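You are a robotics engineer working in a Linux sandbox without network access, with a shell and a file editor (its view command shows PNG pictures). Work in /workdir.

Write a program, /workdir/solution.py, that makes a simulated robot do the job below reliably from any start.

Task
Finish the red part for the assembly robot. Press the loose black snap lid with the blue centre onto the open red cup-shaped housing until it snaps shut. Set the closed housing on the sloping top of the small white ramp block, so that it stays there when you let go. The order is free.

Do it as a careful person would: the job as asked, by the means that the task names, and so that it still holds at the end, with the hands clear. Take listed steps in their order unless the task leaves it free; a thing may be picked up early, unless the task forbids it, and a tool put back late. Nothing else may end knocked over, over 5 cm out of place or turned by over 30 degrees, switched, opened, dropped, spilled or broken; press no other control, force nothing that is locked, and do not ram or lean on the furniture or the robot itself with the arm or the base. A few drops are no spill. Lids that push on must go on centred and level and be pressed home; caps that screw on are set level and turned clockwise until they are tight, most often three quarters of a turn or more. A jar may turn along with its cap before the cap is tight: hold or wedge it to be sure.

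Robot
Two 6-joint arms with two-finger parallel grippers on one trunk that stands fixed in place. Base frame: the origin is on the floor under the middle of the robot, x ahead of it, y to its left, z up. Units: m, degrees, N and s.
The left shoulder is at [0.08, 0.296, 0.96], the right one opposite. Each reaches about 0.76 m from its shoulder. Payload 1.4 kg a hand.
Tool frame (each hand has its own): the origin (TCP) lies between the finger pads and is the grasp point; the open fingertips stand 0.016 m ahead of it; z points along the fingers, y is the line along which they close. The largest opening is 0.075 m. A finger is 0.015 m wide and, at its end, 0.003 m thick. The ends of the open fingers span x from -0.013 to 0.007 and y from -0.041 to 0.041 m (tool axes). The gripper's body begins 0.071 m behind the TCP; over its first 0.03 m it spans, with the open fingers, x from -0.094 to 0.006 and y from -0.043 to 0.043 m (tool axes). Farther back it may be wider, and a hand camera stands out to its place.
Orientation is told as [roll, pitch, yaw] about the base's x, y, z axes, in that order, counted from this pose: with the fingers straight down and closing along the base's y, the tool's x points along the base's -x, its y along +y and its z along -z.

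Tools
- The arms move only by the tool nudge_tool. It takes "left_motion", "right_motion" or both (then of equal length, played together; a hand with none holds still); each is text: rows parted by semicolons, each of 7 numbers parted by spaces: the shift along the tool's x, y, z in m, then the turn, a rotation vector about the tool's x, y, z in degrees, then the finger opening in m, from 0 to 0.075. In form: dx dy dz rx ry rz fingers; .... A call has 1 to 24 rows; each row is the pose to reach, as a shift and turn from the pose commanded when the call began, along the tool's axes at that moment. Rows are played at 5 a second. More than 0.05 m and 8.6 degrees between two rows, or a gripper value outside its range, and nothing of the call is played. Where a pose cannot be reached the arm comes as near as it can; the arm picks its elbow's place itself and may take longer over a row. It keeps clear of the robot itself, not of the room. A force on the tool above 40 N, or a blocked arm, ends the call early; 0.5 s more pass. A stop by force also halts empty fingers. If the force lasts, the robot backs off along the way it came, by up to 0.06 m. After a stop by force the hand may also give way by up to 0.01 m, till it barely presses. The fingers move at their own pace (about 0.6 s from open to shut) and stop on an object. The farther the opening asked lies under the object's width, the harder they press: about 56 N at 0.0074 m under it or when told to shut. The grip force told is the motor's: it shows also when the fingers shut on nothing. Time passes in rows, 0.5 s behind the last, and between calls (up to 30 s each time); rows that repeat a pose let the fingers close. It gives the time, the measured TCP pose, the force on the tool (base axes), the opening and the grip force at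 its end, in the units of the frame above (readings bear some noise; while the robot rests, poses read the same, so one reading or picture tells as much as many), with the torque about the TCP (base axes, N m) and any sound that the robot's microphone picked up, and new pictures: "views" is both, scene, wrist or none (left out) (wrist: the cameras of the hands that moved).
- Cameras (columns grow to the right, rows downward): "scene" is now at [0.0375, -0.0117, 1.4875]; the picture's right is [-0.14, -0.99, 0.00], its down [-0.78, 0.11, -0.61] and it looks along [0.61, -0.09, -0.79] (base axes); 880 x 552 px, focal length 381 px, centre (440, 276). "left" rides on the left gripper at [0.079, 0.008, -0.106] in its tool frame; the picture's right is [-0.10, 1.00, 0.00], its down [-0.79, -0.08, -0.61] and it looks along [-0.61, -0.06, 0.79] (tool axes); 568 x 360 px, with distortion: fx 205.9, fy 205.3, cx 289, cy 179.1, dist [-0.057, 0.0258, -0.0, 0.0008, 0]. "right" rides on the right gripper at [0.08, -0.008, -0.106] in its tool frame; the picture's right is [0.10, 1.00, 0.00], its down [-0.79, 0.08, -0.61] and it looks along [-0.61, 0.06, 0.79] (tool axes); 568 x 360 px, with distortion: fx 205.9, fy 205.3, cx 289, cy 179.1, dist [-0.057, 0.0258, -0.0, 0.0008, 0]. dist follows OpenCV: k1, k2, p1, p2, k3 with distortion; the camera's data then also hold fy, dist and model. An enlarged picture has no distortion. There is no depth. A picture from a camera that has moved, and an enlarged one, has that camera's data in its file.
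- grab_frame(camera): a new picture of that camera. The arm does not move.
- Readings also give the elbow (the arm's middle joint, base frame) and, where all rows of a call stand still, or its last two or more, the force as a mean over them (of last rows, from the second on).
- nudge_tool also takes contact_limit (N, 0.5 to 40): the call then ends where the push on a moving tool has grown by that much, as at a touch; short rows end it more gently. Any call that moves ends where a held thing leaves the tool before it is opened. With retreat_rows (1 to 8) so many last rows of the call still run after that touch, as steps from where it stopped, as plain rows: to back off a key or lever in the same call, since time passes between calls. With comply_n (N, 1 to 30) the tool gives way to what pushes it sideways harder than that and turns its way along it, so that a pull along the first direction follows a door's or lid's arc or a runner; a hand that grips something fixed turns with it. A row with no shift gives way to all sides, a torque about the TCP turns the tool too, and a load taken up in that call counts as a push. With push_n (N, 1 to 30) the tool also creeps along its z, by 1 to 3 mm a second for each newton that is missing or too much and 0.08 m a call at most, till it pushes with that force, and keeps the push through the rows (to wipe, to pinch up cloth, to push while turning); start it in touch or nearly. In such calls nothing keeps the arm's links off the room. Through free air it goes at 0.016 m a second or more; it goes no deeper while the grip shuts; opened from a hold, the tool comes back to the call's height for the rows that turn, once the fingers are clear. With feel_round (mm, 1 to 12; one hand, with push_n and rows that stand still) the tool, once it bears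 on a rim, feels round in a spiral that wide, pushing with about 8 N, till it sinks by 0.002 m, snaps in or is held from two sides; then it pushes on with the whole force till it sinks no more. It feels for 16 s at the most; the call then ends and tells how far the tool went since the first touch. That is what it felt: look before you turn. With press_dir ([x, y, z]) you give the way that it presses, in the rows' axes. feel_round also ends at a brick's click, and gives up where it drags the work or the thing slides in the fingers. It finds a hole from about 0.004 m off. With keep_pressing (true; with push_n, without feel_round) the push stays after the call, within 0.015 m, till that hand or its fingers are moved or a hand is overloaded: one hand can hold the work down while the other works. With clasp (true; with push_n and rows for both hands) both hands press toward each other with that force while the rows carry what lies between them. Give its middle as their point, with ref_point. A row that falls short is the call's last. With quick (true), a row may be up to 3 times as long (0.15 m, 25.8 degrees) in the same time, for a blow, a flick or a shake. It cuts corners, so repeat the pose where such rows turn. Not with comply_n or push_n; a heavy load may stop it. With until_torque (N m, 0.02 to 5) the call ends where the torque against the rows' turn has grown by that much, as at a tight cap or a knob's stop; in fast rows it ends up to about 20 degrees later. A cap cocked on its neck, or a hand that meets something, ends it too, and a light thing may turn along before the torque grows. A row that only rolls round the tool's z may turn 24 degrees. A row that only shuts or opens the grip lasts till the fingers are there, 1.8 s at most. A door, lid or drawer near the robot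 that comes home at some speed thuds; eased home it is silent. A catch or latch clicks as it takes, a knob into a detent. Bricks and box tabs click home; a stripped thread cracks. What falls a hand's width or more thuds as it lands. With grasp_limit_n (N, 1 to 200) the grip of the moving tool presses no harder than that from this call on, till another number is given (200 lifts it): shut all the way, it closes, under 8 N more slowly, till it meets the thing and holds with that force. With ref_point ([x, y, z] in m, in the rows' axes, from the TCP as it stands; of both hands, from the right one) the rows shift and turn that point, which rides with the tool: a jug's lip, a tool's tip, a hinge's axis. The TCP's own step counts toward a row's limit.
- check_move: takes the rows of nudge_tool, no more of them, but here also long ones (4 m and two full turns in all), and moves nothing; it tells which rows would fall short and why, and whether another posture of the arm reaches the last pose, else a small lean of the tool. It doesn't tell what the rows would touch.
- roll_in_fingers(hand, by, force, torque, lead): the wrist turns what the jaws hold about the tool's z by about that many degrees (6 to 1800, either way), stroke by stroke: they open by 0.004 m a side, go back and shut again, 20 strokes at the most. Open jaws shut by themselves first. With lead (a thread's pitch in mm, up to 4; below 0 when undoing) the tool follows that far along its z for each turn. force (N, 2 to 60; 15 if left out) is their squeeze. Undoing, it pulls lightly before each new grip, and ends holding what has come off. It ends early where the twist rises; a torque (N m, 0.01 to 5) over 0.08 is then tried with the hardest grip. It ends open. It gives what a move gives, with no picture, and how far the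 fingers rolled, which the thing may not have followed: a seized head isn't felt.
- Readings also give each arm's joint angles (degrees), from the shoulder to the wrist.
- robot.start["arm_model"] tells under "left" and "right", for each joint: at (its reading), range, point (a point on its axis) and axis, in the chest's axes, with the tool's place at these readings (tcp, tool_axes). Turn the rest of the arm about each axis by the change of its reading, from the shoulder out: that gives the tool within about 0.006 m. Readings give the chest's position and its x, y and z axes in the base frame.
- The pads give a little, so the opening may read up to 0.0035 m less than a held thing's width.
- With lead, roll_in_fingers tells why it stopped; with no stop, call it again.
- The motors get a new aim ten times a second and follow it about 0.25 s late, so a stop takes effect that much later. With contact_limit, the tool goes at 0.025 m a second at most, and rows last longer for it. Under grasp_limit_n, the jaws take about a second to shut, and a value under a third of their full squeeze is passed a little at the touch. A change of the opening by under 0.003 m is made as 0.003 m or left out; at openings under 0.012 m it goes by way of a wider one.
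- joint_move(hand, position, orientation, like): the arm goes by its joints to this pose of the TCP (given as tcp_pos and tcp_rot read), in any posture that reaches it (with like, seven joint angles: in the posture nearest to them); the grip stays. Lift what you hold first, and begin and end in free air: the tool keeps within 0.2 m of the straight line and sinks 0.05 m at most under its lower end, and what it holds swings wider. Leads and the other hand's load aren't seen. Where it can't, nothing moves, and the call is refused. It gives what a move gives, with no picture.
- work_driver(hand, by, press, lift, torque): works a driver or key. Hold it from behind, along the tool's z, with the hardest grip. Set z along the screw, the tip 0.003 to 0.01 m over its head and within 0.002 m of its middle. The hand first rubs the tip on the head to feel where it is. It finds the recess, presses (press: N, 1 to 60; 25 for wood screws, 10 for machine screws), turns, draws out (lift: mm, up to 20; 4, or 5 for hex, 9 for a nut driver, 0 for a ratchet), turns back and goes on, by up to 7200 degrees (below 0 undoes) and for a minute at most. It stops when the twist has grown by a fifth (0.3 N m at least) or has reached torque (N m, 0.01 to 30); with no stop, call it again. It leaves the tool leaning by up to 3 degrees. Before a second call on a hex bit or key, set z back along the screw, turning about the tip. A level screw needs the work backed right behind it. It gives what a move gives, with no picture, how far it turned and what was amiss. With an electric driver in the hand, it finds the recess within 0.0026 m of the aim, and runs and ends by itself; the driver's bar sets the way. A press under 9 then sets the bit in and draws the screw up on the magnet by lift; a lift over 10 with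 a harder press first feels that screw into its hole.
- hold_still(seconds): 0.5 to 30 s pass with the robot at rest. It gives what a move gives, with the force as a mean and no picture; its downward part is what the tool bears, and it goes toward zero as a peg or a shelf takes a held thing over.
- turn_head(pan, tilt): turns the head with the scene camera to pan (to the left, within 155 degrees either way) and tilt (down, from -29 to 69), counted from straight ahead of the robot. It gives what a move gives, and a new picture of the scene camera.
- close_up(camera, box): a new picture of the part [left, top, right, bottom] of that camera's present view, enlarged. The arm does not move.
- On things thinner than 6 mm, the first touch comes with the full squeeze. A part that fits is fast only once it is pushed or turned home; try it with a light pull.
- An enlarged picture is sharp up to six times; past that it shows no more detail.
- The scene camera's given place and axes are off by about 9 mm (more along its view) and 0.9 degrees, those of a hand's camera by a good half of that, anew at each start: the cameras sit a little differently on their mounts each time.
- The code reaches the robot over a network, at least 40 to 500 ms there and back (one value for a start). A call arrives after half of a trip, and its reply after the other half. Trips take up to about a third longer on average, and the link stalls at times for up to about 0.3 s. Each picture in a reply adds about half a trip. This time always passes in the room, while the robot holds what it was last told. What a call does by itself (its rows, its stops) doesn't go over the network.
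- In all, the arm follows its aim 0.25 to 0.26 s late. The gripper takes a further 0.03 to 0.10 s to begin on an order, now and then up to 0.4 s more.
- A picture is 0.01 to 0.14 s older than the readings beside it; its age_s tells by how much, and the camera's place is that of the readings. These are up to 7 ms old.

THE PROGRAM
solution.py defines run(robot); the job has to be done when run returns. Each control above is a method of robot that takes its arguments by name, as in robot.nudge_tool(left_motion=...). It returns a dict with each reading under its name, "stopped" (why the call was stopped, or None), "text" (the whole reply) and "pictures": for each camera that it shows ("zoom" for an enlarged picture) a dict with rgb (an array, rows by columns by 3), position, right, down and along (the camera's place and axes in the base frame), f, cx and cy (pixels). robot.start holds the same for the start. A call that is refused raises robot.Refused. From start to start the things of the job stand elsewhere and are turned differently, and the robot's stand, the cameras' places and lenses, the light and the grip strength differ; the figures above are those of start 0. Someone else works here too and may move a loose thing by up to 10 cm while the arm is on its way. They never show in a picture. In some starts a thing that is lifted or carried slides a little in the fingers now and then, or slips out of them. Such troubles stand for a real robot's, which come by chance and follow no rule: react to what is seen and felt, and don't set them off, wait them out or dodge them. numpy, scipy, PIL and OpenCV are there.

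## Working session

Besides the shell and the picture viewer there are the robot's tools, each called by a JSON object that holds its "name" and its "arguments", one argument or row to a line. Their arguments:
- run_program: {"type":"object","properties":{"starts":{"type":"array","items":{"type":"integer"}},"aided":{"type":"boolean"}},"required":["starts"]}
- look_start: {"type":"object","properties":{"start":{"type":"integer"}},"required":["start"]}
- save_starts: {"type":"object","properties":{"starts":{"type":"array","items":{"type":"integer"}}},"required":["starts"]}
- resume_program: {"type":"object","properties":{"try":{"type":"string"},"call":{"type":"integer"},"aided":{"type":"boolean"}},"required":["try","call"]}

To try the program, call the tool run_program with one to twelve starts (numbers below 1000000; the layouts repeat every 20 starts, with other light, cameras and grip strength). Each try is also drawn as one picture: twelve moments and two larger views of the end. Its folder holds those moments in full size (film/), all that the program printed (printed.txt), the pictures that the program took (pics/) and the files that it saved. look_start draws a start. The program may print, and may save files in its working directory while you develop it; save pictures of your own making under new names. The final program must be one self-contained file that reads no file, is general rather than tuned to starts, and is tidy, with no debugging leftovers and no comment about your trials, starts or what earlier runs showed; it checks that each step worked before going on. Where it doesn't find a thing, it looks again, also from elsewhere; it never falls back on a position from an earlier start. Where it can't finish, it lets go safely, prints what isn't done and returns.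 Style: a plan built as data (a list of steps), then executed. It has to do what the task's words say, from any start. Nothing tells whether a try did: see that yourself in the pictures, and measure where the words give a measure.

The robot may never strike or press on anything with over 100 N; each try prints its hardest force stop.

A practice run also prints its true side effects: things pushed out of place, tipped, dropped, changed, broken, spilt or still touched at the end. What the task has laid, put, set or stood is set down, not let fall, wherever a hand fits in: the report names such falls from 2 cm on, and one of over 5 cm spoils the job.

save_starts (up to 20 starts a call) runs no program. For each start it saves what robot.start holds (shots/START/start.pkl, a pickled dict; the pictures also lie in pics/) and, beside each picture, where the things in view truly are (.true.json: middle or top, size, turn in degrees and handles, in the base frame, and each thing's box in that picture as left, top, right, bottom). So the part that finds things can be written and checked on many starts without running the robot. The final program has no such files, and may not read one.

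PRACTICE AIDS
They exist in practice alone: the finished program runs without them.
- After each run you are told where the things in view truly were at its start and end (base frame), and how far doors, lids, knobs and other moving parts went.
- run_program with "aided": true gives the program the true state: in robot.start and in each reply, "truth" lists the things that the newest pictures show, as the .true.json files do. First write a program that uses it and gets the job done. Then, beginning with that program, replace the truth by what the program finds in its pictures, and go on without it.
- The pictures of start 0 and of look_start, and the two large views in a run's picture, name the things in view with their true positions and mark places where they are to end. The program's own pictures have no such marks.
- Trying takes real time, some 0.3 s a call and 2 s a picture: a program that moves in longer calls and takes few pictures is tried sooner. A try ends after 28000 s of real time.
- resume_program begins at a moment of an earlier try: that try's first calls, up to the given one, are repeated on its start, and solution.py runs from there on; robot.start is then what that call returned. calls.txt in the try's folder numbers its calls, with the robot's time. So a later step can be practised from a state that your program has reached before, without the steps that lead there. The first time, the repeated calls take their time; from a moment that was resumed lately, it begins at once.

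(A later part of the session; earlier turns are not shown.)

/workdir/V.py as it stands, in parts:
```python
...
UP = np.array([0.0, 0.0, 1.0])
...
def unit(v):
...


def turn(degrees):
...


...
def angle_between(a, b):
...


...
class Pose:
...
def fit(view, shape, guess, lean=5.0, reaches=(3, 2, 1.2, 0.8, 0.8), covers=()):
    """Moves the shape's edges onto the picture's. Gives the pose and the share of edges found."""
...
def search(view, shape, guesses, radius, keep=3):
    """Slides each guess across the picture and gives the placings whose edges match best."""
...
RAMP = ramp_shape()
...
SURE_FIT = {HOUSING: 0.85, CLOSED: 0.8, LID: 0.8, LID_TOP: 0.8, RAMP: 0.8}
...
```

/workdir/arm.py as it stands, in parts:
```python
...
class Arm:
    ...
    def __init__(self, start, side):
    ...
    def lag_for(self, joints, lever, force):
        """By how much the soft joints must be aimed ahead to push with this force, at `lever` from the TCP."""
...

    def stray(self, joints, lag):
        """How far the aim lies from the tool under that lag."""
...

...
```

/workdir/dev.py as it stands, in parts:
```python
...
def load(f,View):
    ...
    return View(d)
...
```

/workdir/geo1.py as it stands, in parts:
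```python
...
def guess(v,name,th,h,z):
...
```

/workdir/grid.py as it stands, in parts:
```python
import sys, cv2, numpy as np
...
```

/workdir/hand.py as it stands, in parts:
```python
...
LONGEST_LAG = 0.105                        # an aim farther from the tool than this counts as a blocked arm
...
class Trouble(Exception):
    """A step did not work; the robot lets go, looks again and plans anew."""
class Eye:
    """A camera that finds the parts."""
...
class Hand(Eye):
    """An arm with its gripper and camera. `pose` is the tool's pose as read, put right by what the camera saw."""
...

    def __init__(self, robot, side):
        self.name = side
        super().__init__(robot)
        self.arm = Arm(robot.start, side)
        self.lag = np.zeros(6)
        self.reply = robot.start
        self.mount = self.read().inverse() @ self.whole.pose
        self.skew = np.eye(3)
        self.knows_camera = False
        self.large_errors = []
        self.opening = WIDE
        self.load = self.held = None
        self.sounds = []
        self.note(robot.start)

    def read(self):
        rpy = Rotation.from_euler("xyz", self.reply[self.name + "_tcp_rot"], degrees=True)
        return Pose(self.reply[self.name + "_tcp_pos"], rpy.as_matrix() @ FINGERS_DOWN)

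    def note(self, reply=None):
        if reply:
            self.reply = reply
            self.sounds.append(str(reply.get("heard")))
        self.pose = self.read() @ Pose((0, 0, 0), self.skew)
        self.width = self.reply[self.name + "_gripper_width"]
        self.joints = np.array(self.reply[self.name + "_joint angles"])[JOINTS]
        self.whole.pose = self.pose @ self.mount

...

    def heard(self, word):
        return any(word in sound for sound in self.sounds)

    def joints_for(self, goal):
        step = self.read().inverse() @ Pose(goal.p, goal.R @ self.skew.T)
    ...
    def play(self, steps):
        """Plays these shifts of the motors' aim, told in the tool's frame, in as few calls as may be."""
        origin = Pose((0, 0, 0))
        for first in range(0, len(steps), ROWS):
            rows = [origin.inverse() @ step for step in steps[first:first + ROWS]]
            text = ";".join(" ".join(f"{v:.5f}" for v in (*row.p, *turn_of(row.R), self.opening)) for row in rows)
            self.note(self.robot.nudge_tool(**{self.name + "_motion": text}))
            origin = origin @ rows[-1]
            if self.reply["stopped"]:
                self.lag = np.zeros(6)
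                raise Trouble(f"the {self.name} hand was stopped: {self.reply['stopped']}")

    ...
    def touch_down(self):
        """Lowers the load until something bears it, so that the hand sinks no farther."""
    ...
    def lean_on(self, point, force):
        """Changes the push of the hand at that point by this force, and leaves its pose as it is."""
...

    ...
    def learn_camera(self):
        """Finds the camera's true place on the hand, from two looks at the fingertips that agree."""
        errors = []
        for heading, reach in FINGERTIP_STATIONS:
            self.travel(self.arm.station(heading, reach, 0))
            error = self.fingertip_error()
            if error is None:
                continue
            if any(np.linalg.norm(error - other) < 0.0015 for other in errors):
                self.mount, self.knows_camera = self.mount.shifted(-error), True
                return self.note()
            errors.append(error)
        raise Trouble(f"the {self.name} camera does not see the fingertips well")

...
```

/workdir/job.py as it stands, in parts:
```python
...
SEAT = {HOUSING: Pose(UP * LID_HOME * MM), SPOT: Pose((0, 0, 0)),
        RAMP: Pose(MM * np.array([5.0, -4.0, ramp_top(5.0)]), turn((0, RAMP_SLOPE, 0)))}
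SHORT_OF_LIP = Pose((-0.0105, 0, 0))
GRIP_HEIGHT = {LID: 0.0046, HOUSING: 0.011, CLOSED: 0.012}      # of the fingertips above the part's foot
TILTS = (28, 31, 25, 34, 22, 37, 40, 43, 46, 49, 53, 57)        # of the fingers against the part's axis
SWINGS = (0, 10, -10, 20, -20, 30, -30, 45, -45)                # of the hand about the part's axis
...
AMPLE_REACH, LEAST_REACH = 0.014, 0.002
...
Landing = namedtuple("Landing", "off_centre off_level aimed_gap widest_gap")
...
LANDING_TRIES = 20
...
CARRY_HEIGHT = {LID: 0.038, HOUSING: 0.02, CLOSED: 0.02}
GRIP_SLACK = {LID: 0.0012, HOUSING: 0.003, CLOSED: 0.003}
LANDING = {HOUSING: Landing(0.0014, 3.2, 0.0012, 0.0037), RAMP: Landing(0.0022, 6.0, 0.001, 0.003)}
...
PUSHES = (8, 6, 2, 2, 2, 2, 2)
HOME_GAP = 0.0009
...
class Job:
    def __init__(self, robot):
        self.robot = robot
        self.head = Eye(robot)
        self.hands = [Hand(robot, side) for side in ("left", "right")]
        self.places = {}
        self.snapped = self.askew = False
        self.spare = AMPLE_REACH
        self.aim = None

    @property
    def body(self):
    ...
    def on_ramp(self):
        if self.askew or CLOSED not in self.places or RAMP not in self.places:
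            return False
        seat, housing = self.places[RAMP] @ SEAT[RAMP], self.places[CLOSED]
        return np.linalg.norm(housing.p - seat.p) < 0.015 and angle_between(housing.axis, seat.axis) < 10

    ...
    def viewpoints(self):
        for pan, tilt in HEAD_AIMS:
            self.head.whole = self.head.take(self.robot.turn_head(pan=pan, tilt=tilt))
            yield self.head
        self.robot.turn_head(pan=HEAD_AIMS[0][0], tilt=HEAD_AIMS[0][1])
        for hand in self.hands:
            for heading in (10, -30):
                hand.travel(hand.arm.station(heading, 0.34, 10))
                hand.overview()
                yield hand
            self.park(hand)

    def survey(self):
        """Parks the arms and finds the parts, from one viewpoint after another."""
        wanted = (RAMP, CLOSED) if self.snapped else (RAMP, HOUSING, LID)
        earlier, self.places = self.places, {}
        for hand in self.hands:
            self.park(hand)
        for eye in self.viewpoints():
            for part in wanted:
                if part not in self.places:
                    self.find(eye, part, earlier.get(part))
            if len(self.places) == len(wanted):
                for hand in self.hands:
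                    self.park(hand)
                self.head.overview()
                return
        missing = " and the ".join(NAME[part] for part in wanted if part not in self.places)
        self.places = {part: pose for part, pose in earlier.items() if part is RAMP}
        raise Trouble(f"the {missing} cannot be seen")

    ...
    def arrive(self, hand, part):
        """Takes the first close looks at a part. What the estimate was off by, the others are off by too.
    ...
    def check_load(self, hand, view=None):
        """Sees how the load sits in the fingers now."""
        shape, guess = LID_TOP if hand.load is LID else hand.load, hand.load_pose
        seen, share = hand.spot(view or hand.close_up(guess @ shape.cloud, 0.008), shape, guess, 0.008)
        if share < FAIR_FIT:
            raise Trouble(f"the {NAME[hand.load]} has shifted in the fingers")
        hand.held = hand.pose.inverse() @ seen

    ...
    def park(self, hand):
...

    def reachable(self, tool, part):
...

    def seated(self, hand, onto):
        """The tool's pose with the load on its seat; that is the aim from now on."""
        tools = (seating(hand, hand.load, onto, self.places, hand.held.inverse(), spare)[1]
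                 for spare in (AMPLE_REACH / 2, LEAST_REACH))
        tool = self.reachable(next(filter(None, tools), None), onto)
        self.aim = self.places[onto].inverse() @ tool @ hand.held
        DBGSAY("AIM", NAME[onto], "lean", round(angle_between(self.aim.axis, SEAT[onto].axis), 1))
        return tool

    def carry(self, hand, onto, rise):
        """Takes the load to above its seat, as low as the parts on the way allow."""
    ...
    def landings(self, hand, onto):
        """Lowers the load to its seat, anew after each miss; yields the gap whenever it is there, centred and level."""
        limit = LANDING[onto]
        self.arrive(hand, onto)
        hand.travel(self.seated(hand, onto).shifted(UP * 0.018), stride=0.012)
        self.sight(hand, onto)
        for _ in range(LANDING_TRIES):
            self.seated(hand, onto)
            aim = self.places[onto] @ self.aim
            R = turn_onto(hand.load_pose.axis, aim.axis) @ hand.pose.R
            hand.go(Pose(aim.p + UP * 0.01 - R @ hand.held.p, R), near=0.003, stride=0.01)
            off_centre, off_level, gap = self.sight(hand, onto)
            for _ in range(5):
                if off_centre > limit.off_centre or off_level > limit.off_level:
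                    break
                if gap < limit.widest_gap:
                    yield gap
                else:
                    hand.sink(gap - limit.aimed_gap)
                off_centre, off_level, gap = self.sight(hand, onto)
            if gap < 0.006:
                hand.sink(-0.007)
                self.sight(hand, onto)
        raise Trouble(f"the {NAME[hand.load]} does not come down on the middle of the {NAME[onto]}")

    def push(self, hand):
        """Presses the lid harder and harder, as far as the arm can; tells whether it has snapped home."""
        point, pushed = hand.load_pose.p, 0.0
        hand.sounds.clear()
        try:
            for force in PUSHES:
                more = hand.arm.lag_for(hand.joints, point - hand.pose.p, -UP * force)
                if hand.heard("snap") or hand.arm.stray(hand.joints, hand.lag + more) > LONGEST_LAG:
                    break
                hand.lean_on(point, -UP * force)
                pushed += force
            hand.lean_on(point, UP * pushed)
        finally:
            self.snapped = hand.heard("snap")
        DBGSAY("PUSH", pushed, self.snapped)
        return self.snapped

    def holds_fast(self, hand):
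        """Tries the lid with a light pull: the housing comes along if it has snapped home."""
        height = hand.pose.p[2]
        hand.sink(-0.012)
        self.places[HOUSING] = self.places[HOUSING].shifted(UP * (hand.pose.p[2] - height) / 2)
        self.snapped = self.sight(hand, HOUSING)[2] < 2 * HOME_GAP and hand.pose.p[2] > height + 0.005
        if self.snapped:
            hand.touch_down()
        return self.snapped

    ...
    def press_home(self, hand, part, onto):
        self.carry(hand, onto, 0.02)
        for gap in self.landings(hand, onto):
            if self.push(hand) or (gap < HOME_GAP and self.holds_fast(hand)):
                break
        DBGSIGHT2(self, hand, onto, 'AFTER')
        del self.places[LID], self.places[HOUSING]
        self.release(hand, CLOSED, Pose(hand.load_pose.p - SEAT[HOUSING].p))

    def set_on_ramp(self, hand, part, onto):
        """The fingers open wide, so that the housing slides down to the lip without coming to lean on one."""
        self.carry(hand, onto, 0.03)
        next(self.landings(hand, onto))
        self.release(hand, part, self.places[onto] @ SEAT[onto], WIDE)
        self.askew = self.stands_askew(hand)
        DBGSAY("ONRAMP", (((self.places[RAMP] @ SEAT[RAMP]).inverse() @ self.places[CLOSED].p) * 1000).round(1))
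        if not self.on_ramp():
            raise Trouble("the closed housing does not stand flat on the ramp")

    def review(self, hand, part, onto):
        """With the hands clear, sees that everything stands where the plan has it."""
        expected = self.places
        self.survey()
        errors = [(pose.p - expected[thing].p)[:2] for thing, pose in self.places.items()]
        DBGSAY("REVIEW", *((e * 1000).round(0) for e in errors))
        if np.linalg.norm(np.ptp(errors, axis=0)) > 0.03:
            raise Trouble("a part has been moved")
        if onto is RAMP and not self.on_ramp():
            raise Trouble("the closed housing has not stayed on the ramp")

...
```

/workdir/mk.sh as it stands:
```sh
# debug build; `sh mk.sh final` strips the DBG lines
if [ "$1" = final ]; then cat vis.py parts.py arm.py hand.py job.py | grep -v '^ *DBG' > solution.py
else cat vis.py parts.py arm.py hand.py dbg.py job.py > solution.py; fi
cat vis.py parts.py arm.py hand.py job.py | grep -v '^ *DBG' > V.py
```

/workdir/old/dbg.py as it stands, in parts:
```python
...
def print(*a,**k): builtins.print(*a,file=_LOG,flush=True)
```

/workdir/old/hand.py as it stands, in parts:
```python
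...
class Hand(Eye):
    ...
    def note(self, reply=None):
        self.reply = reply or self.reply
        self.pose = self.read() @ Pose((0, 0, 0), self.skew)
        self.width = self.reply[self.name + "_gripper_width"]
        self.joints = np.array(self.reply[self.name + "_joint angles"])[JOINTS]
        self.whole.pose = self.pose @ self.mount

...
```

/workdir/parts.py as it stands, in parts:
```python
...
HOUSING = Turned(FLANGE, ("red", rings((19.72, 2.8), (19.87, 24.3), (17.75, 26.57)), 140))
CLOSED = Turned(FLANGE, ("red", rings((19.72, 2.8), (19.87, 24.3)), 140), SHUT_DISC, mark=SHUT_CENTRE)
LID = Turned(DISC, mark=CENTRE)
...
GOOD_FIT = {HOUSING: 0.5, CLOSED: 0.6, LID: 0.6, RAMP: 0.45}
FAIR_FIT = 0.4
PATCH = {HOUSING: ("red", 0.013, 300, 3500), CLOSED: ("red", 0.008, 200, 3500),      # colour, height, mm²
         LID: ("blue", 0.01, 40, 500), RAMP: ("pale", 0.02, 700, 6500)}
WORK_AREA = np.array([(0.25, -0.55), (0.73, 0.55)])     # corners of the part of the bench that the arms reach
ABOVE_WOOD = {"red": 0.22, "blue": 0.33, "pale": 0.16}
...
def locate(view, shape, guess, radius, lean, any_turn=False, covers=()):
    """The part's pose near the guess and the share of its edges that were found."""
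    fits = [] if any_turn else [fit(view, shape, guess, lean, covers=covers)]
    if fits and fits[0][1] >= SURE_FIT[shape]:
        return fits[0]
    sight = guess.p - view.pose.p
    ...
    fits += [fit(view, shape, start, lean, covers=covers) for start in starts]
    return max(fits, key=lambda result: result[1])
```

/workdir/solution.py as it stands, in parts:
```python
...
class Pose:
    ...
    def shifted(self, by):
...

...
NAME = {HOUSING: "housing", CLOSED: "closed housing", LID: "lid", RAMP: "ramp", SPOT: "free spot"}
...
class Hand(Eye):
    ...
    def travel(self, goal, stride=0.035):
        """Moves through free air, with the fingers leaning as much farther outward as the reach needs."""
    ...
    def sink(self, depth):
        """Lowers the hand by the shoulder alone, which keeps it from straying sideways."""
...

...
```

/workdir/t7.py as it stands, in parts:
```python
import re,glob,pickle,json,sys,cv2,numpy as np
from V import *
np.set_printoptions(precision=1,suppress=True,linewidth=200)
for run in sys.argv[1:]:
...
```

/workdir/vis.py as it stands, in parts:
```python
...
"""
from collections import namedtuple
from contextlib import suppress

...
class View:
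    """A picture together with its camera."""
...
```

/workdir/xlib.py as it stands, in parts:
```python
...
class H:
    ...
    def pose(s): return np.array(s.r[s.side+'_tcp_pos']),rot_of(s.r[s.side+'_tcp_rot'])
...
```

```bash
cd /workdir && export OMP_NUM_THREADS=1 && cat t19.py; python3 t19.py | tail -40; for f in $(grep -l "pop" runs/*/log.txt); do echo == $f; grep -n -B6 -A2 "pop" $f | cut -c1-230 | head -14; done | head -150
```

```text
import glob,pickle,re,numpy as np
from V import *
tot=0
for d in sorted(glob.glob('runs/0[123][0-9]_*')):
    try: L=open(d+'/log.txt').read().splitlines(); f=open(d+'/fits.pkl','rb')
    except: continue
    F={}
    while True:
        try: r=pickle.load(f); F[r['n']]=r
        except Exception: break
    tot+=1; w=0; ev=[]; step=''
    for l in L:
        m=re.search(r' w (0\.\d+) (\S+)',l)
        if m: w=float(m[1])
        if l.startswith('STEP'): step=l[5:]
        if l.startswith('TROUBLE') and ('left the' in l or 'shifted' in l): ev.append(step+': '+l[8:])
        m=re.match(r'   pic (\d+) ([a-z ]+?) \[',l)
        if m and 0.033<w<0.047 and int(m[1]) in F and not step.startswith('pick'):
            r=F[int(m[1])]
            held={'lid':'lid top'}.get(step.split()[2],'closed housing' if 'closed' in step.split()[2] else step.split()[2]) if len(step.split())>2 else ''
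            if r['shape']==held:
                a=angle_between(r['pose'][1][:,2],r['guess'][1][:,2]); s=np.linalg.norm(r['pose'][0]-r['guess'][0])*1000
                if a>4 or s>2.5: ev.append(f"{step.split()[0]} {held} pic{m[1]} {a:.0f}deg {s:.0f}mm sh{r['share']:.2f}")
    if ev: print(d[5:],ev[:5],len(ev))
print(tot)
019_start106 ['set_down housing pic11 2deg 10mm sh0.97'] 1
025_start115 ['set_on_ramp closed housing pic51 5deg 3mm sh0.73', 'set_on_ramp closed housing pic52 5deg 2mm sh0.64'] 2
025_start151 ['set_down housing pic12 6deg 7mm sh0.94'] 1
027_start163 ['press_home right lid housing: the lid has left the right hand', 'set_on_ramp left closed housing ramp: the closed housing has left the left hand'] 2
027_start164 ['press_home right lid housing: the lid has left the right hand', 'set_on_ramp left closed housing ramp: the closed housing has left the left hand'] 2
027_start165 ['press_home right lid housing: the lid has left the right hand'] 1
027_start167 ['press_home right lid housing: the lid has left the right hand', 'press_home lid top pic59 5deg 1mm sh0.81', 'press_home lid top pic97 4deg 1mm sh0.77', 'set_on_ramp left closed housing ramp: the closed housing has left the left hand'] 4
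027_start169 ['press_home right lid housing: the lid has left the right hand', 'set_on_ramp left closed housing ramp: the closed housing has left the left hand'] 2
027_start170 ['press_home right lid housing: the lid has left the right hand', 'set_on_ramp right closed housing ramp: the closed housing has left the right hand'] 2
027_start173 ['set_down left housing free spot: the left hand was stopped: stopped in row 15 (left hand): the held thing left the tool; the commanded pose is now the measured one', 'press_home right lid housing: the right hand was stopped: stopped in row 4 (right hand): the held thing left the tool; the commanded pose is now the measured one', 'set_on_ramp left closed housing ramp: the closed housing has left the left hand'] 3
027_start174 ['press_home left lid housing: the lid has left the left hand', 'set_on_ramp left closed housing ramp: the closed housing has left the left hand'] 2
029_start204 ['set_on_ramp closed housing pic86 2deg 3mm sh0.65'] 1
030_start195 ['press_home lid top pic44 4deg 1mm sh0.88', 'set_on_ramp closed housing pic77 7deg 4mm sh0.69', 'set_on_ramp closed housing pic78 5deg 2mm sh0.63'] 3
031_start226 ['press_home lid top pic40 4deg 1mm sh0.98'] 1
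033_start235 ['set_on_ramp closed housing pic78 4deg 4mm sh0.66', 'set_on_ramp closed housing pic79 4deg 3mm sh0.65'] 2
035_start257 ['set_on_ramp closed housing pic49 4deg 2mm sh0.80'] 1
035_start260 ['set_down closed housing pic74 2deg 3mm sh0.74', 'set_down closed housing pic75 2deg 3mm sh0.68'] 2
035_start275 ['press_home lid top pic48 4deg 1mm sh0.93'] 1
038_start293 ['press_home lid top pic25 4deg 0mm sh0.93', 'set_on_ramp closed housing pic73 8deg 10mm sh0.43', 'set_on_ramp closed housing pic76 4deg 1mm sh0.51', 'set_on_ramp closed housing pic78 4deg 7mm sh0.61', 'set_on_ramp closed housing pic128 3deg 8mm sh0.58'] 6
038_start295 ['set_on_ramp closed housing pic93 8deg 4mm sh0.69', 'set_on_ramp closed housing pic94 2deg 3mm sh0.63'] 2
118
== runs/017_start13/log.txt
218-      miss r,t,z [ 0.4 -1.   1.6]
219-   pic 58 closed housing [0.382  0.2588 0.9196] lean [-0.1 -0.2] share 0.95
220-GRIPMISS [-0.8  0.9 -4.9]
221-   l t140.2 at [380.8 259.3 945.7] q [  6.7  -3.4 117.2  39.   89.1   0.9] lag [ 0.1   0.29  0.1  -0.1   0.    0.1 ] F [-1.7, 0.4, -0.2] w 0.0566 0.2 
222-   pic 59 closed housing [0.3821 0.2605 0.919 ] lean [ 0.3 -0.1] share 0.88
223-GRIPMISS [-0.1  1.3  1.9]
224:   l t142.3 at [380.9 259.2 945.8] q [  6.7  -3.4 117.2  38.9  89.1   0.9] lag [0.1  0.54 0.1  0.   0.   0.1 ] F [0.53, -0.07, 0.72] w 0.0385 50.8 {'heard': 'pop'}
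225-   pic 60 closed housing [0.3818 0.2588 0.9192] lean [-0.2 -0. ] share 0.73
226-STEP set_on_ramp left closed housing ramp
== runs/018_start0/log.txt
305-      miss r,t,z [0.8 0.6 0.4]
306-   pic 97 closed housing [0.4095 0.2394 0.9166] lean [ 0.  -0.3] share 0.98
307-GRIPMISS [-0.5 -0.5 -3.7]
308-   l t226.3 at [404.3 241.3 941.6] q [ 10.8  -5.8 124.3  23.8  91.9  -1.6] lag [ 0.    0.32 -0.1   0.1   0.    0.1 ] F [-2.2, 0.2, 0.2] w 0.0555 0.1 
309-   pic 98 closed housing [0.4088 0.2396 0.9162] lean [-0.1  0.1] share 0.92
310-GRIPMISS [-0.2 -0.8  2.6]
311:   l t228.3 at [405.1 241.3 941.5] q [ 10.8  -5.7 124.2  23.8  92.   -1.6] lag [ 0.    0.46  0.    0.1  -0.1   0.1 ] F [-2.9, -0.15, 0.33] w 0.0386 56.3 {'heard': 'pop'}
312-   pic 99 closed housing [0.4094 0.2407 0.916 ] lean [0.1 0.1] share 0.72
313-STEP set_on_ramp left closed housing ramp
--
378-      miss r,t,z [ 1.4 -0.5 -4.5]
379-   l t282.5 at [585.   94.  970.8] q [15.  56.8 27.6 64.1 68.4  2.6] lag [-0.14 -1.7   2.66 -1.66  0.    0.18] F [8.1, -2.2, 0.8] w 0.0386 55.7 
380-      miss r,t,z [-0.3 -0.3  0. ]
381-   pic 119 closed housing [0.584  0.0844 0.9468] lean [-16.4  14.6] share 0.66
== runs/019_start119/log.txt
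141-      miss r,t,z [2.2 1.  2.4]
142-   pic 50 closed housing [ 0.462  -0.0832  0.9177] lean [0.1 0.1] share 0.95
143-   l t99.8 at [459.  -81.1 946. ] q [43.2 50.7 41.7 58.1 88.3  0.2] lag [ 0.    0.09  0.18 -0.44  0.1   0.2 ] F [-2.8, 2.3, -0.7] w 0.056 0.0 
144-      miss r,t,z [-1.1 -0.5 -4.2]
145-   pic 51 closed housing [ 0.4621 -0.084   0.9172] lean [ 0.1 -0.2] share 0.9
146-GRIPMISS [ 1.3 -1.2 -0.3]
147:   l t101.8 at [459.3 -82.  945.7] q [43.2 50.5 42.3 57.3 88.4  0.3] lag [ 0.    0.64 -0.78  0.78  0.    0.1 ] F [-1.16, 0.59, 1.13] w 0.0385 52.8 {'heard': 'pop'}
148-   pic 52 closed housing [ 0.4622 -0.0854  0.917 ] lean [-0.6 -0.4] share 0.8
149-STEP set_on_ramp left closed housing ramp
== runs/025_start152/log.txt
252-      miss r,t,z [-1.5  0.4  0.9]
253-   pic 70 closed housing [ 0.4038 -0.0019  0.917 ] lean [ 0.1 -0. ] share 0.93
254-GRIPMISS [ 1.1 -1.8 -4.8]
255-   l t217.3 at [403.6  -1.8 946.8] q [41.8 26.2 81.1 45.9 91.3 -0.5] lag [-0.1   0.92  0.1  -0.38  0.    0.  ] F [-1.5, 1.7, 0.2] w 0.0559 0.0 
256-   pic 71 closed housing [ 0.4035 -0.0026  0.9169] lean [ 0.1 -0.1] share 0.92
257-GRIPMISS [-1.5  0.4 -1.3]
258:   l t219.2 at [404.8  -2.1 946.1] q [41.8 26.4 81.  45.7 91.4 -0.6] lag [-0.1   0.66  0.2  -0.19 -0.1   0.1 ] F [-2.58, 1.9, 0.37] w 0.0384 58.7 {'heard': 'pop'}
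259-   pic 72 closed housing [ 0.4054 -0.0023  0.917 ] lean [-0.3 -0.3] share 0.87
260-STEP set_on_ramp left closed housing ramp
== runs/030_start198/log.txt
191-AIM ramp lean 0.0
192-   l t126.8 at [428.9 131.5 977.2] q [ 30.2  -0.8 116.7  17.6 103.1  -3.3] lag [ 0.22 -0.47  0.28 -0.48  0.2  -0.01] F [5.4, -3.3, 0.8] w 0.0386 54.3 
193-      miss r,t,z [-1.  -0.5  0.8]
194-   pic 61 closed housing [0.4418 0.1309 0.9516] lean [  1.2 -21.9] share 0.98
195-   pic 62 ramp [0.4384 0.1264 0.9182] lean [-0.1 -0.2] share 0.84
196-SIGHT ramp rtz [-0.96 -0.19 10.11] ang 0.2 tip in part [-0.7  0.5 12. ] g 27.9 skew [ 1.1 -0.4 -1.4]
197:   l t128.6 at [429.8 130.8 966.2] q [ 30.2   0.9 116.7  17.3 103.   -3.3] lag [0.   0.46 0.   0.3  0.1  0.  ] F [-3.8, 2.4, -1.7] w 0.0386 54.1 {'heard': 'pop'}
198-   pic 63 closed housing [0.442  0.1306 0.9403] lean [  1.8 -20.6] share 0.95
199-   pic 64 ramp [0.4384 0.1266 0.9178] lean [-0.2  0.2] share 0.83
== runs/031_start223/log.txt
144-AIM ramp lean 3.9
145-   l t103.2 at [464.3 -74.5 960. ] q [42.2 47.6 44.9 55.8 87.8 -0.4] lag [ 0.1  -0.71 -0.51 -0.43  0.1   0.3 ] F [2.7, -2.8, 0.2] w 0.0382 56.4 
146-      miss r,t,z [-3.4  0.6 -5.3]
147-   l t104.6 at [464.9 -75.9 965.1] q [42.2 47.7 43.7 56.4 87.8 -0.4] lag [ 0.    0.93 -0.65 -0.04  0.    0.62] F [-9.1, 7.4, -4.1] w 0.0382 56.1 
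148-      miss r,t,z [-2.  -0.  -0.2]
149-   pic 43 closed housing [ 0.4659 -0.0765  0.94  ] lean [-1.9 -2.5] share 0.87
150:   l t111.2 at [ 496.9  161.4 1006. ] q [12.9 39.3 46.  76.9 77.1  0.9] lag [-0.37  0.32  0.28  0.12 -0.59 -0.1 ] F [-3.8, 0.0, -3.7] w 0.0378 54.7 {'heard': 'pop'}
151-      miss r,t,z [-2.8 -0.9  7. ]
152-   l t112.3 at [505.5 160.1 996.8] q [12.7 41.6 44.3 76.3 76.5 -0.3] lag [-0.21 -0.32  0.76  0.01 -0.18  0.18] F [-4.5, 0.9, -2.0] w 0.0378 54.7 
== runs/031_start228/log.txt
172-   pic 52 closed housing [ 0.4018 -0.0283  0.9163] lean [-0.1 -0. ] share 0.92
173-GRIPMISS [-1.2  0.6 -1.1]
174-   l t184.5 at [402.1 -28.3 945.2] q [45.1 27.3 80.9 41.9 93.4 -0.5] lag [0.1  0.69 0.   0.15 0.   0.  ] F [-1.88, 1.92, 0.76] w 0.0385 56.0 
175-   pic 53 closed housing [ 0.4031 -0.0294  0.9163] lean [-0.1 -0.3] share 0.86
176-STEP set_on_ramp left closed housing ramp
177-AIM ramp lean 7.9
178:   l t186.6 at [400.7 -27.4 979.5] q [45.1 27.4 72.8 50.5 93.4 -0.5] lag [ 0.   -0.1  -0.28 -0.3   0.    0.  ] F [-1.6, 1.9, -2.1] w 0.0385 55.8 {'heard': 'pop'}
179-      miss r,t,z [-1.6 -0.3 -0.6]
180-   pic 54 closed housing [ 0.4015 -0.0282  0.9506] lean [0.3 0.1] share 0.85
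== runs/033_start239/log.txt
168-   pic 59 closed housing [ 0.4602 -0.0866  0.9171] lean [ 0.  -0.1] share 0.83
169-STEP set_on_ramp left closed housing ramp
170-AIM ramp lean 3.9
171-   l t153.6 at [456.8 -82.6 960.1] q [43.4 44.1 51.9 50.1 88.1  0.1] lag [ 0.   -0.84  0.34 -0.65  0.    0.  ] F [3.5, -3.5, 0.4] w 0.0385 52.8 
172-      miss r,t,z [-1.5  0.3 -2.3]
173-   pic 60 closed housing [ 0.4596 -0.0855  0.9335] lean [-2.4 -2.6] share 0.86
174:   l t157.5 at [ 491.9   90.6 1002.2] q [ 30.1  40.7  45.   72.6 102.3   0.3] lag [-0.08 -0.1  -0.41  0.48  0.95  0.34] F [-3.3, 2.2, -3.5] w 0.0382 52.5 {'heard': 'pop'}
175-      miss r,t,z [ 0.1 -1.6  5.6]
176-   pic 61 closed housing [0.4916 0.0971 0.9766] lean [14.6  1. ] share 0.82
== runs/033_start245/log.txt
324-   pic 97 closed housing [ 0.3895 -0.0066  0.9148] lean [ 0.4 -0.5] share 0.83
325-STEP set_on_ramp right closed housing ramp
326-AIM ramp lean 0.0
327-   r t347.8 at [385.5  -9.3 962.7] q [41.9 22.  83.3 48.8 90.2 -0.4] lag [-0.1  -0.5  -0.48 -0.07  0.1   0.1 ] F [-3.7, -3.2, -3.7] w 0.0384 55.1 
328-      miss r,t,z [-2.   0.8  1.6]
329-   pic 98 closed housing [ 0.3875 -0.0073  0.9355] lean [ 0.2 -0.4] share 0.83
330:   r t350.7 at [514.3 -10.2 990.3] q [26.7 35.8 62.5 42.9 71.9  3.8] lag [-0.32  0.89 -0.8  -0.51 -0.51  0.33] F [-6.6, -2.7, -2.6] w 0.0384 55.6 {'heard': 'pop'}
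331-      miss r,t,z [-1.2  1.5 -1.5]
332-   pic 99 closed housing [0.5174 0.0012 0.9652] lean [20.4 -1. ] share 0.7
== runs/035_start251/log.txt
275-   pic 87 closed housing [0.3909 0.0005 0.9598] lean [0.5 0.3] share 0.88
276-   l t183.7 at [389.9   1.4 982.1] q [40.6 29.1 67.6 62.  86.   0.9] lag [ 0.    0.31  0.7  -0.4   0.    0.  ] F [-1.0, 1.1, 0.3] w 0.038 57.7 
277-   l t184.6 at [390.4   1.2 975.7] q [40.6 30.1 67.4 62.1 86.   0.9] lag [ 0.   0.2  0.2 -0.1  0.   0. ] F [-2.7, 1.5, -2.4] w 0.038 58.0 
278-   l t185.6 at [391.   -0.1 970.4] q [40.6 30.9 67.2 62.  86.1  0.9] lag [ 0.   0.4  0.2  0.1 -0.1  0. ] F [-0.9, 1.1, 0.5] w 0.038 57.9 
279-   l t186.7 at [391.7  -0.4 965.4] q [40.6 32.  66.6 62.4 86.1  0.9] lag [ 0.   0.1  0.6 -0.4  0.   0. ] F [-2.5, 1.7, -0.8] w 0.038 58.0 
280-   l t187.8 at [392.4  -0.3 959.5] q [40.6 33.  66.2 62.7 86.3  0.9] lag [ 0.   0.2  0.4 -0.3 -0.2  0. ] F [-4.8, 4.7, -2.0] w 0.038 58.4 
281:   l t188.8 at [393.2  -0.9 956.3] q [40.6 33.9 65.5 63.1 86.3  0.9] lag [ 0.   0.3  0.7 -0.4  0.   0. ] F [-2.0, 0.7, -0.1] w 0.038 58.0 {'heard': 'pop'}
282-   l t189.7 at [393.4  -1.2 951. ] q [40.7 34.7 65.2 63.3 86.3  0.9] lag [-0.1  0.4  0.3 -0.2  0.   0. ] F [-3.0, 2.2, 0.1] w 0.038 57.7 
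283-   l t190.7 at [393.8  -2.2 946.8] q [40.7 35.9 64.3 63.9 86.4  0.9] lag [ 0.   0.   0.9 -0.6 -0.1  0. ] F [-2.7, 3.2, -1.4] w 0.038 57.9 
--
322-   pic 98 closed housing [ 0.401  -0.0064  0.9094] lean [-0.1 -0.2] share 0.86
323-STEP set_on_ramp left closed housing ramp
324-AIM ramp lean 0.0
325-   l t227.5 at [400.8  -5.9 989.6] q [41.1 31.9 61.6 64.2 87.7  0.5] lag [ 0.    0.64 -0.65  0.37  0.1   0.  ] F [-3.9, 2.9, -4.2] w 0.0377 57.9 
== runs/038_start293/log.txt
213-   pic 71 closed housing [0.4826 0.0001 0.9206] lean [0.1 0.1] share 0.86
214-STEP set_on_ramp left closed housing ramp
215-AIM ramp lean 0.0
216-   l t196.0 at [478.8   1.3 966.3] q [34.7 40.1 55.4 56.4 87.6 -0.1] lag [-0.1   0.71 -0.39 -0.07  0.1   0.2 ] F [2.2, -1.6, 0.2] w 0.0385 51.7 
217-      miss r,t,z [-0.7 -1.5  0.2]
218-   pic 72 closed housing [ 0.4812 -0.0006  0.9406] lean [0.3 0.3] share 0.83
219:   l t201.2 at [508.2 181.4 994.3] q [ 12.2   8.6 104.2  17.3  83.1   1.3] lag [-0.1  -1.01  0.58 -0.58  0.23  0.56] F [5.7, -1.1, 1.3] w 0.0384 50.8 {'heard': 'pop'}
220-      miss r,t,z [-0.4 -0.6 -2.1]
221-   pic 73 closed housing [0.5115 0.1793 0.977 ] lean [-12.3 -27. ] share 0.43
```

```bash
cd /workdir && ls runs/037_start294 | head; cat runs/037_start294/printed.txt; cat runs/037_start294/*.txt | grep -i -E "ramp|side" | head; grep -h -o "'heard': '[^']*'" runs/*/log.txt | sort | uniq -c; tail -3 runs/037_start294/calls.txt | cut -c1-200
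```

```text
calls.txt
film
film.png
pics
printed.txt
solution.py
A step failed: a part has been moved.
A step failed: the ramp is not where it was.
Done: the lid is snapped shut and the closed housing stands on the ramp.
A step failed: the ramp is not where it was.
Done: the lid is snapped shut and the closed housing stands on the ramp.
     13 'heard': 'pop'
    133 'heard': 'snap'
196 197.0 s close_up
197 197.9 s close_up
198 198.1 s grab_frame
```

```bash
cd /workdir && nproc && cat > t25.py <<'E'
# replays all recorded hand looks at the ramp with a tight lean prior, as a chain (skew carried on)
import pickle,json,sys,numpy as np
from multiprocessing import Pool
from V import *
import dev
def loc(view,shape,guess,radius,lean,cost,covers):
    fits=[fit(view,shape,guess,lean,covers=covers)]
    if fits[0][1]>=SURE_FIT[shape]: return fits[0]
    sight=guess.p-view.pose.p
    guesses=[Pose(guess.p+unit(sight)*d,guess.R@turn(UP*y)) for d in (-0.016,-0.008,0,0.008,0.016) for y in (-5,0,5)]
    fits+=[fit(view,shape,s,lean,covers=covers) for s in search(view,shape,guesses,radius,keep=4)]
    return max(fits,key=lambda r:r[1]-cost*angle_between(r[0].axis,guess.axis))
def one(s):
    out=[]
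    for r in s['looks'][:7]:
        v=dev.load(r['file'],View); v.pose=Pose(*r['cam']); g=Pose(*r['guess']); old=Pose(*r['pose'])
        p,sh=loc(v,RAMP,g,r['radius'],1.0,0.02,r['covers'])
        out.append((angle_between(old.axis,g.axis),angle_between(p.axis,g.axis),np.linalg.norm(p.p-old.p)*1000,(p.p-old.p)[2]*1000,r['share'],sh))
    return s['run'],np.array(out)
if __name__=='__main__':
    seqs=[s for s in pickle.load(open('ramp_bench.pkl','rb')) if s['looks']]
    R=Pool(4).map(one,seqs); pickle.dump(R,open('t25.pkl','wb'))
    q=[0,1,5,25,50,75,95,99,100]
    for name,A in (('first',np.array([o[0] for _,o in R])),('later',np.vstack([o[1:] for _,o in R]))):
        print(name,len(A))
        for k,n in enumerate(('old lean','new lean','dist','dz','old share','new share')): print('  ',n,np.percentile(A[:,k],q).round(2))
    for n,o in R:
        if o[:,2].max()>3: print(n,o[:,:3].round(1).tolist(),(o[:,5]-o[:,4]).round(2))
E
export OMP_NUM_THREADS=1; time python3 t25.py
```

```text
2
first 93
   old lean [0.2  0.28 0.41 0.79 1.3  1.96 2.58 3.55 9.66]
   new lean [0.08 0.17 0.32 0.71 0.91 1.67 2.2  2.52 2.52]
   dist [ 0.    0.01  0.02  0.05  0.07  0.16  1.22  7.36 23.46]
   dz [-1.36 -1.27 -0.38 -0.04 -0.01  0.03  0.29  4.92 11.32]
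   old share [0.14 0.36 0.65 0.73 0.76 0.82 0.89 0.93 0.94]
   new share [0.08 0.23 0.67 0.73 0.76 0.82 0.88 0.94 0.94]
later 424
   old lean [0.01 0.02 0.05 0.12 0.22 0.43 1.12 2.98 3.95]
   new lean [0.01 0.02 0.05 0.11 0.19 0.35 0.83 1.68 3.25]
   dist [ 0.    0.    0.    0.01  0.02  0.05  0.37  4.11 53.7 ]
   dz [-12.    -1.8   -0.14  -0.02  -0.     0.     0.06   0.33   4.48]
   old share [0.45 0.57 0.68 0.75 0.79 0.83 0.88 0.9  0.94]
   new share [0.28 0.57 0.67 0.75 0.79 0.83 0.88 0.91 0.93]
025_start157 [[1.5, 1.4, 0.0], [0.2, 0.2, 0.0], [0.1, 0.1, 0.0], [2.5, 1.5, 4.9]] [ 0.    0.    0.   -0.08]
029_start207 [[1.1, 0.8, 0.1], [0.3, 0.1, 0.4], [0.8, 0.6, 0.1], [0.9, 0.8, 0.1], [0.1, 0.1, 0.0], [3.5, 0.6, 5.0], [3.9, 0.7, 2.5]] [ 0.01 -0.02  0.    0.   -0.01 -0.03 -0.02]
033_start245 [[9.7, 1.7, 23.5], [1.8, 1.7, 53.7], [3.3, 0.6, 4.6]] [-0.14 -0.13 -0.27]
038_start293 [[2.6, 0.7, 6.0], [2.6, 2.1, 0.3], [2.2, 2.0, 0.1], [0.3, 0.3, 0.0], [0.4, 1.2, 6.4], [0.5, 0.4, 0.1], [0.2, 0.2, 0.0]] [-0.01  0.01 -0.03  0.    0.04  0.01  0.01]
real	1m43.764s
user	3m17.025s
sys	0m0.877s
```

```bash
cd /workdir && mkdir -p keep/ctx7src && cp vis.py parts.py arm.py hand.py job.py keep/ctx7src/ && python3 - <<'E'
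import re
def sub(f,a,b):
    s=open(f).read(); assert s.count(a)==1,(f,a,s.count(a)); open(f,'w').write(s.replace(a,b))
# --- ramp fit
sub('parts.py','''    return max(fits, key=lambda result: result[1])
''','''    return max(fits, key=lambda result: result[1] - LEAN_COST * angle_between(result[0].axis, guess.axis) / lean)
''')
sub('parts.py','''FAIR_FIT = 0.4
''','''FAIR_FIT = 0.4
LEAN_COST = 0.02        # of a fit's share, for leaning from the guess by as much as is expected
RAMP_LEAN = 1.0         # the ramp's faint edges show its lean badly, so it is held to what is known already
''')
sub('parts.py','''    """The part's pose near the guess and the share of its edges that were found."""
    fits = [] if any_turn else''','''    """The part's pose near the guess and the share of its edges that were found."""
    if shape is RAMP and not any_turn:
        lean = RAMP_LEAN
    fits = [] if any_turn else''')
# --- sounds
sub('vis.py','''from collections import namedtuple
''','''import re
from collections import namedtuple
''')
sub('hand.py','''    def __init__(self, robot):
        self.robot = robot
        self.whole = View(robot.start["pictures"][self.name])

    def take(self, reply):
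        return View(''','''    def __init__(self, robot, sounds):
        self.robot, self.sounds = robot, sounds
        self.whole = View(robot.start["pictures"][self.name])

    def listen(self, reply):
        """Adds the lid's sounds to the list that all eyes and hands share."""
        self.sounds += re.findall("snap|pop", str(reply.get("heard")))
        return reply

    def take(self, reply):
        self.listen(reply)
        return View(''')
sub('hand.py','''    def __init__(self, robot, side):
        self.name = side
        super().__init__(robot)
''','''    def __init__(self, robot, sounds, side):
        self.name = side
        super().__init__(robot, sounds)
''')
sub('hand.py','''        self.sounds = []
        self.note(robot.start)''','''        self.note()''')
sub('hand.py','''        if reply:
            self.reply = reply
            self.sounds.append(str(reply.get("heard")))
''','''        self.reply = reply or self.reply
''')
sub('hand.py','''    def heard(self, word):
        return any(word in sound for sound in self.sounds)

''','')
sub('hand.py','''self.note(self.robot.nudge_tool(**{self.name + "_motion": text}))''','''self.note(self.listen(self.robot.nudge_tool(**{self.name + "_motion": text})))''')
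sub('job.py','''        self.head = Eye(robot)
        self.hands = [Hand(robot, side) for side in ("left", "right")]
        self.places = {}
        self.snapped = self.askew = False
        self.spare = AMPLE_REACH
        self.aim = None

''','''        self.sounds = []
        self.head = Eye(robot, self.sounds)
        self.hands = [Hand(robot, self.sounds, side) for side in ("left", "right")]
        self.places = {}
        self.askew = False
        self.spare = AMPLE_REACH
        self.allowance = 0.0
        self.aim = None

    @property
    def snapped(self):
        """Whether the lid has snapped home and has not popped off since."""
        return self.sounds[-1:] == ["snap"]

''')
sub('job.py','''        if self.askew or CLOSED not in self.places or RAMP not in self.places:''','''        if self.askew or not self.snapped or CLOSED not in self.places or RAMP not in self.places:''')
sub('job.py','''        hand.sounds.clear()
        try:
            for force in PUSHES:
                more = hand.arm.lag_for(hand.joints, point - hand.pose.p, -UP * force)
                if hand.heard("snap") or hand.arm.stray(hand.joints, hand.lag + more) > LONGEST_LAG:
                    break
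                hand.lean_on(point, -UP * force)
                pushed += force
            hand.lean_on(point, UP * pushed)
        finally:
            self.snapped = hand.heard("snap")
''','''        for force in PUSHES:
            more = hand.arm.lag_for(hand.joints, point - hand.pose.p, -UP * force)
            if self.snapped or hand.arm.stray(hand.joints, hand.lag + more) > LONGEST_LAG:
                break
            hand.lean_on(point, -UP * force)
            pushed += force
        hand.lean_on(point, UP * pushed)
''')
sub('job.py','''        self.snapped = self.sight(hand, HOUSING)[2] < 2 * HOME_GAP and hand.pose.p[2] > height + 0.005
        if self.snapped:
            hand.touch_down()
''','''        if self.sight(hand, HOUSING)[2] < 2 * HOME_GAP and hand.pose.p[2] > height + 0.005:
            self.sounds.append("snap")
            hand.touch_down()
''')
sub('job.py','''        """Sees how the load sits in the fingers now."""
''','''        """Sees how the load sits in the fingers now."""
        if hand.load is CLOSED and not self.snapped:
            hand.load, hand.held = LID, hand.held @ SEAT[HOUSING]
            raise Trouble("the lid has popped off the housing")
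''')
# --- grip by the lid
sub('job.py','''GRIP_HEIGHT = {LID: 0.0046, HOUSING: 0.011, CLOSED: 0.012}      # of the fingertips above the part's foot
''','''# Of the fingertips above the part's foot. The closed housing is taken by its lid alone, since fingers that
# press on both can pry the lid off.
GRIP_HEIGHT = {LID: 0.0046, HOUSING: 0.011, CLOSED: 0.027}
''')
sub('job.py','''GRIP_SLACK = {LID: 0.0012, HOUSING: 0.003, CLOSED: 0.003}''','''GRIP_SLACK = {LID: 0.0012, HOUSING: 0.003, CLOSED: 0.0012}''')
E
grep -n "landings" job.py; grep -n "Landing" job.py
```

```text
351:    def landings(self, hand, onto):
447:        for gap in self.landings(hand, onto):
457:        next(self.landings(hand, onto))
80:Landing = namedtuple("Landing", "off_centre off_level aimed_gap widest_gap")
87:LANDING = {HOUSING: Landing(0.0014, 3.2, 0.0012, 0.0037), RAMP: Landing(0.0022, 6.0, 0.001, 0.003)}
```

```bash
cd /workdir && python3 - <<'E'
def sub(f,a,b):
    s=open(f).read(); assert s.count(a)==1,(f,a,s.count(a)); open(f,'w').write(s.replace(a,b))
sub('job.py','''"off_centre off_level aimed_gap widest_gap")''','''"off_centre off_level aimed_gap widest_gap step drift")''')
sub('job.py','''LANDING = {HOUSING: Landing(0.0014, 3.2, 0.0012, 0.0037), RAMP: Landing(0.0022, 6.0, 0.001, 0.003)}
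''','''LANDING = {HOUSING: Landing(0.0014, 3.2, 0.0012, 0.0037, 0.015, 0.04),
           RAMP: Landing(0.0022, 6.0, 0.001, 0.003, 0.005, 0.008)}
MORE_GAP, MOST_GAP = 0.004, 0.012       # allowed over the ramp after each failed landing, and in all
''')
sub('job.py','''        tool = self.reachable(next(filter(None, tools), None), onto)
''','''        tool = self.reachable(next(filter(None, tools), None), onto).shifted(UP * self.allowance * (onto is RAMP))
''')
sub('job.py','''    def landings(self, hand, onto):
        """Lowers the load to its seat, anew after each miss; yields the gap whenever it is there, centred and level."""
        limit = LANDING[onto]
        self.arrive(hand, onto)
        hand.travel(self.seated(hand, onto).shifted(UP * 0.018), stride=0.012)
        self.sight(hand, onto)
        for _ in range(LANDING_TRIES):
''','''    def hover(self, hand, onto, rise):
        """Carries the load to where its seat is thought to be, then to just above where it is seen."""
        self.carry(hand, onto, rise)
        self.arrive(hand, onto)
        hand.travel(self.seated(hand, onto).shifted(UP * 0.018), stride=0.012)
        self.sight(hand, onto)

    def landings(self, hand, onto):
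        """Lowers the load to its seat, anew after each miss; yields the gap whenever it is there, centred and level."""
        limit, first = LANDING[onto], self.places[onto].p
        for _ in range(LANDING_TRIES):
''')
sub('job.py','''            for _ in range(5):
                if off_centre >''','''            for _ in range(5 + (onto is RAMP)):
                if np.linalg.norm((self.places[onto].p - first)[:2]) > limit.drift:
                    raise Trouble(f"the {NAME[onto]} gives way under the {NAME[hand.load]}")
                if off_centre >''')
sub('job.py','''hand.sink(gap - limit.aimed_gap)''','''hand.sink(min(gap - limit.aimed_gap, limit.step))''')
sub('job.py','''        self.carry(hand, onto, 0.02)
        for gap in''','''        self.hover(hand, onto, 0.02)
        for gap in''')
sub('job.py','''        self.carry(hand, onto, 0.03)
        next(self.landings(hand, onto))
''','''        self.hover(hand, onto, 0.03)
        try:
            next(self.landings(hand, onto))
        except Trouble:
            self.allowance = min(self.allowance + MORE_GAP, MOST_GAP)
            raise
''')
sub('job.py','''        wanted = (RAMP, CLOSED) if self.snapped else (RAMP, HOUSING, LID)
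        earlier, self.places = self.places, {}
        for hand in self.hands:
            self.park(hand)
''','''        for hand in self.hands:
            self.park(hand)
        wanted = (RAMP, CLOSED) if self.snapped else (RAMP, HOUSING, LID)
        earlier, self.places = self.places, {}
''')
sub('job.py','''        self.survey()
        errors = [''','''        self.survey()
        if not self.places.keys() <= expected.keys():
            raise Trouble("the lid has not stayed as it was")
        errors = [''')
E
sh mk.sh && python3 -c "import V"
```

```text
(no output)
```

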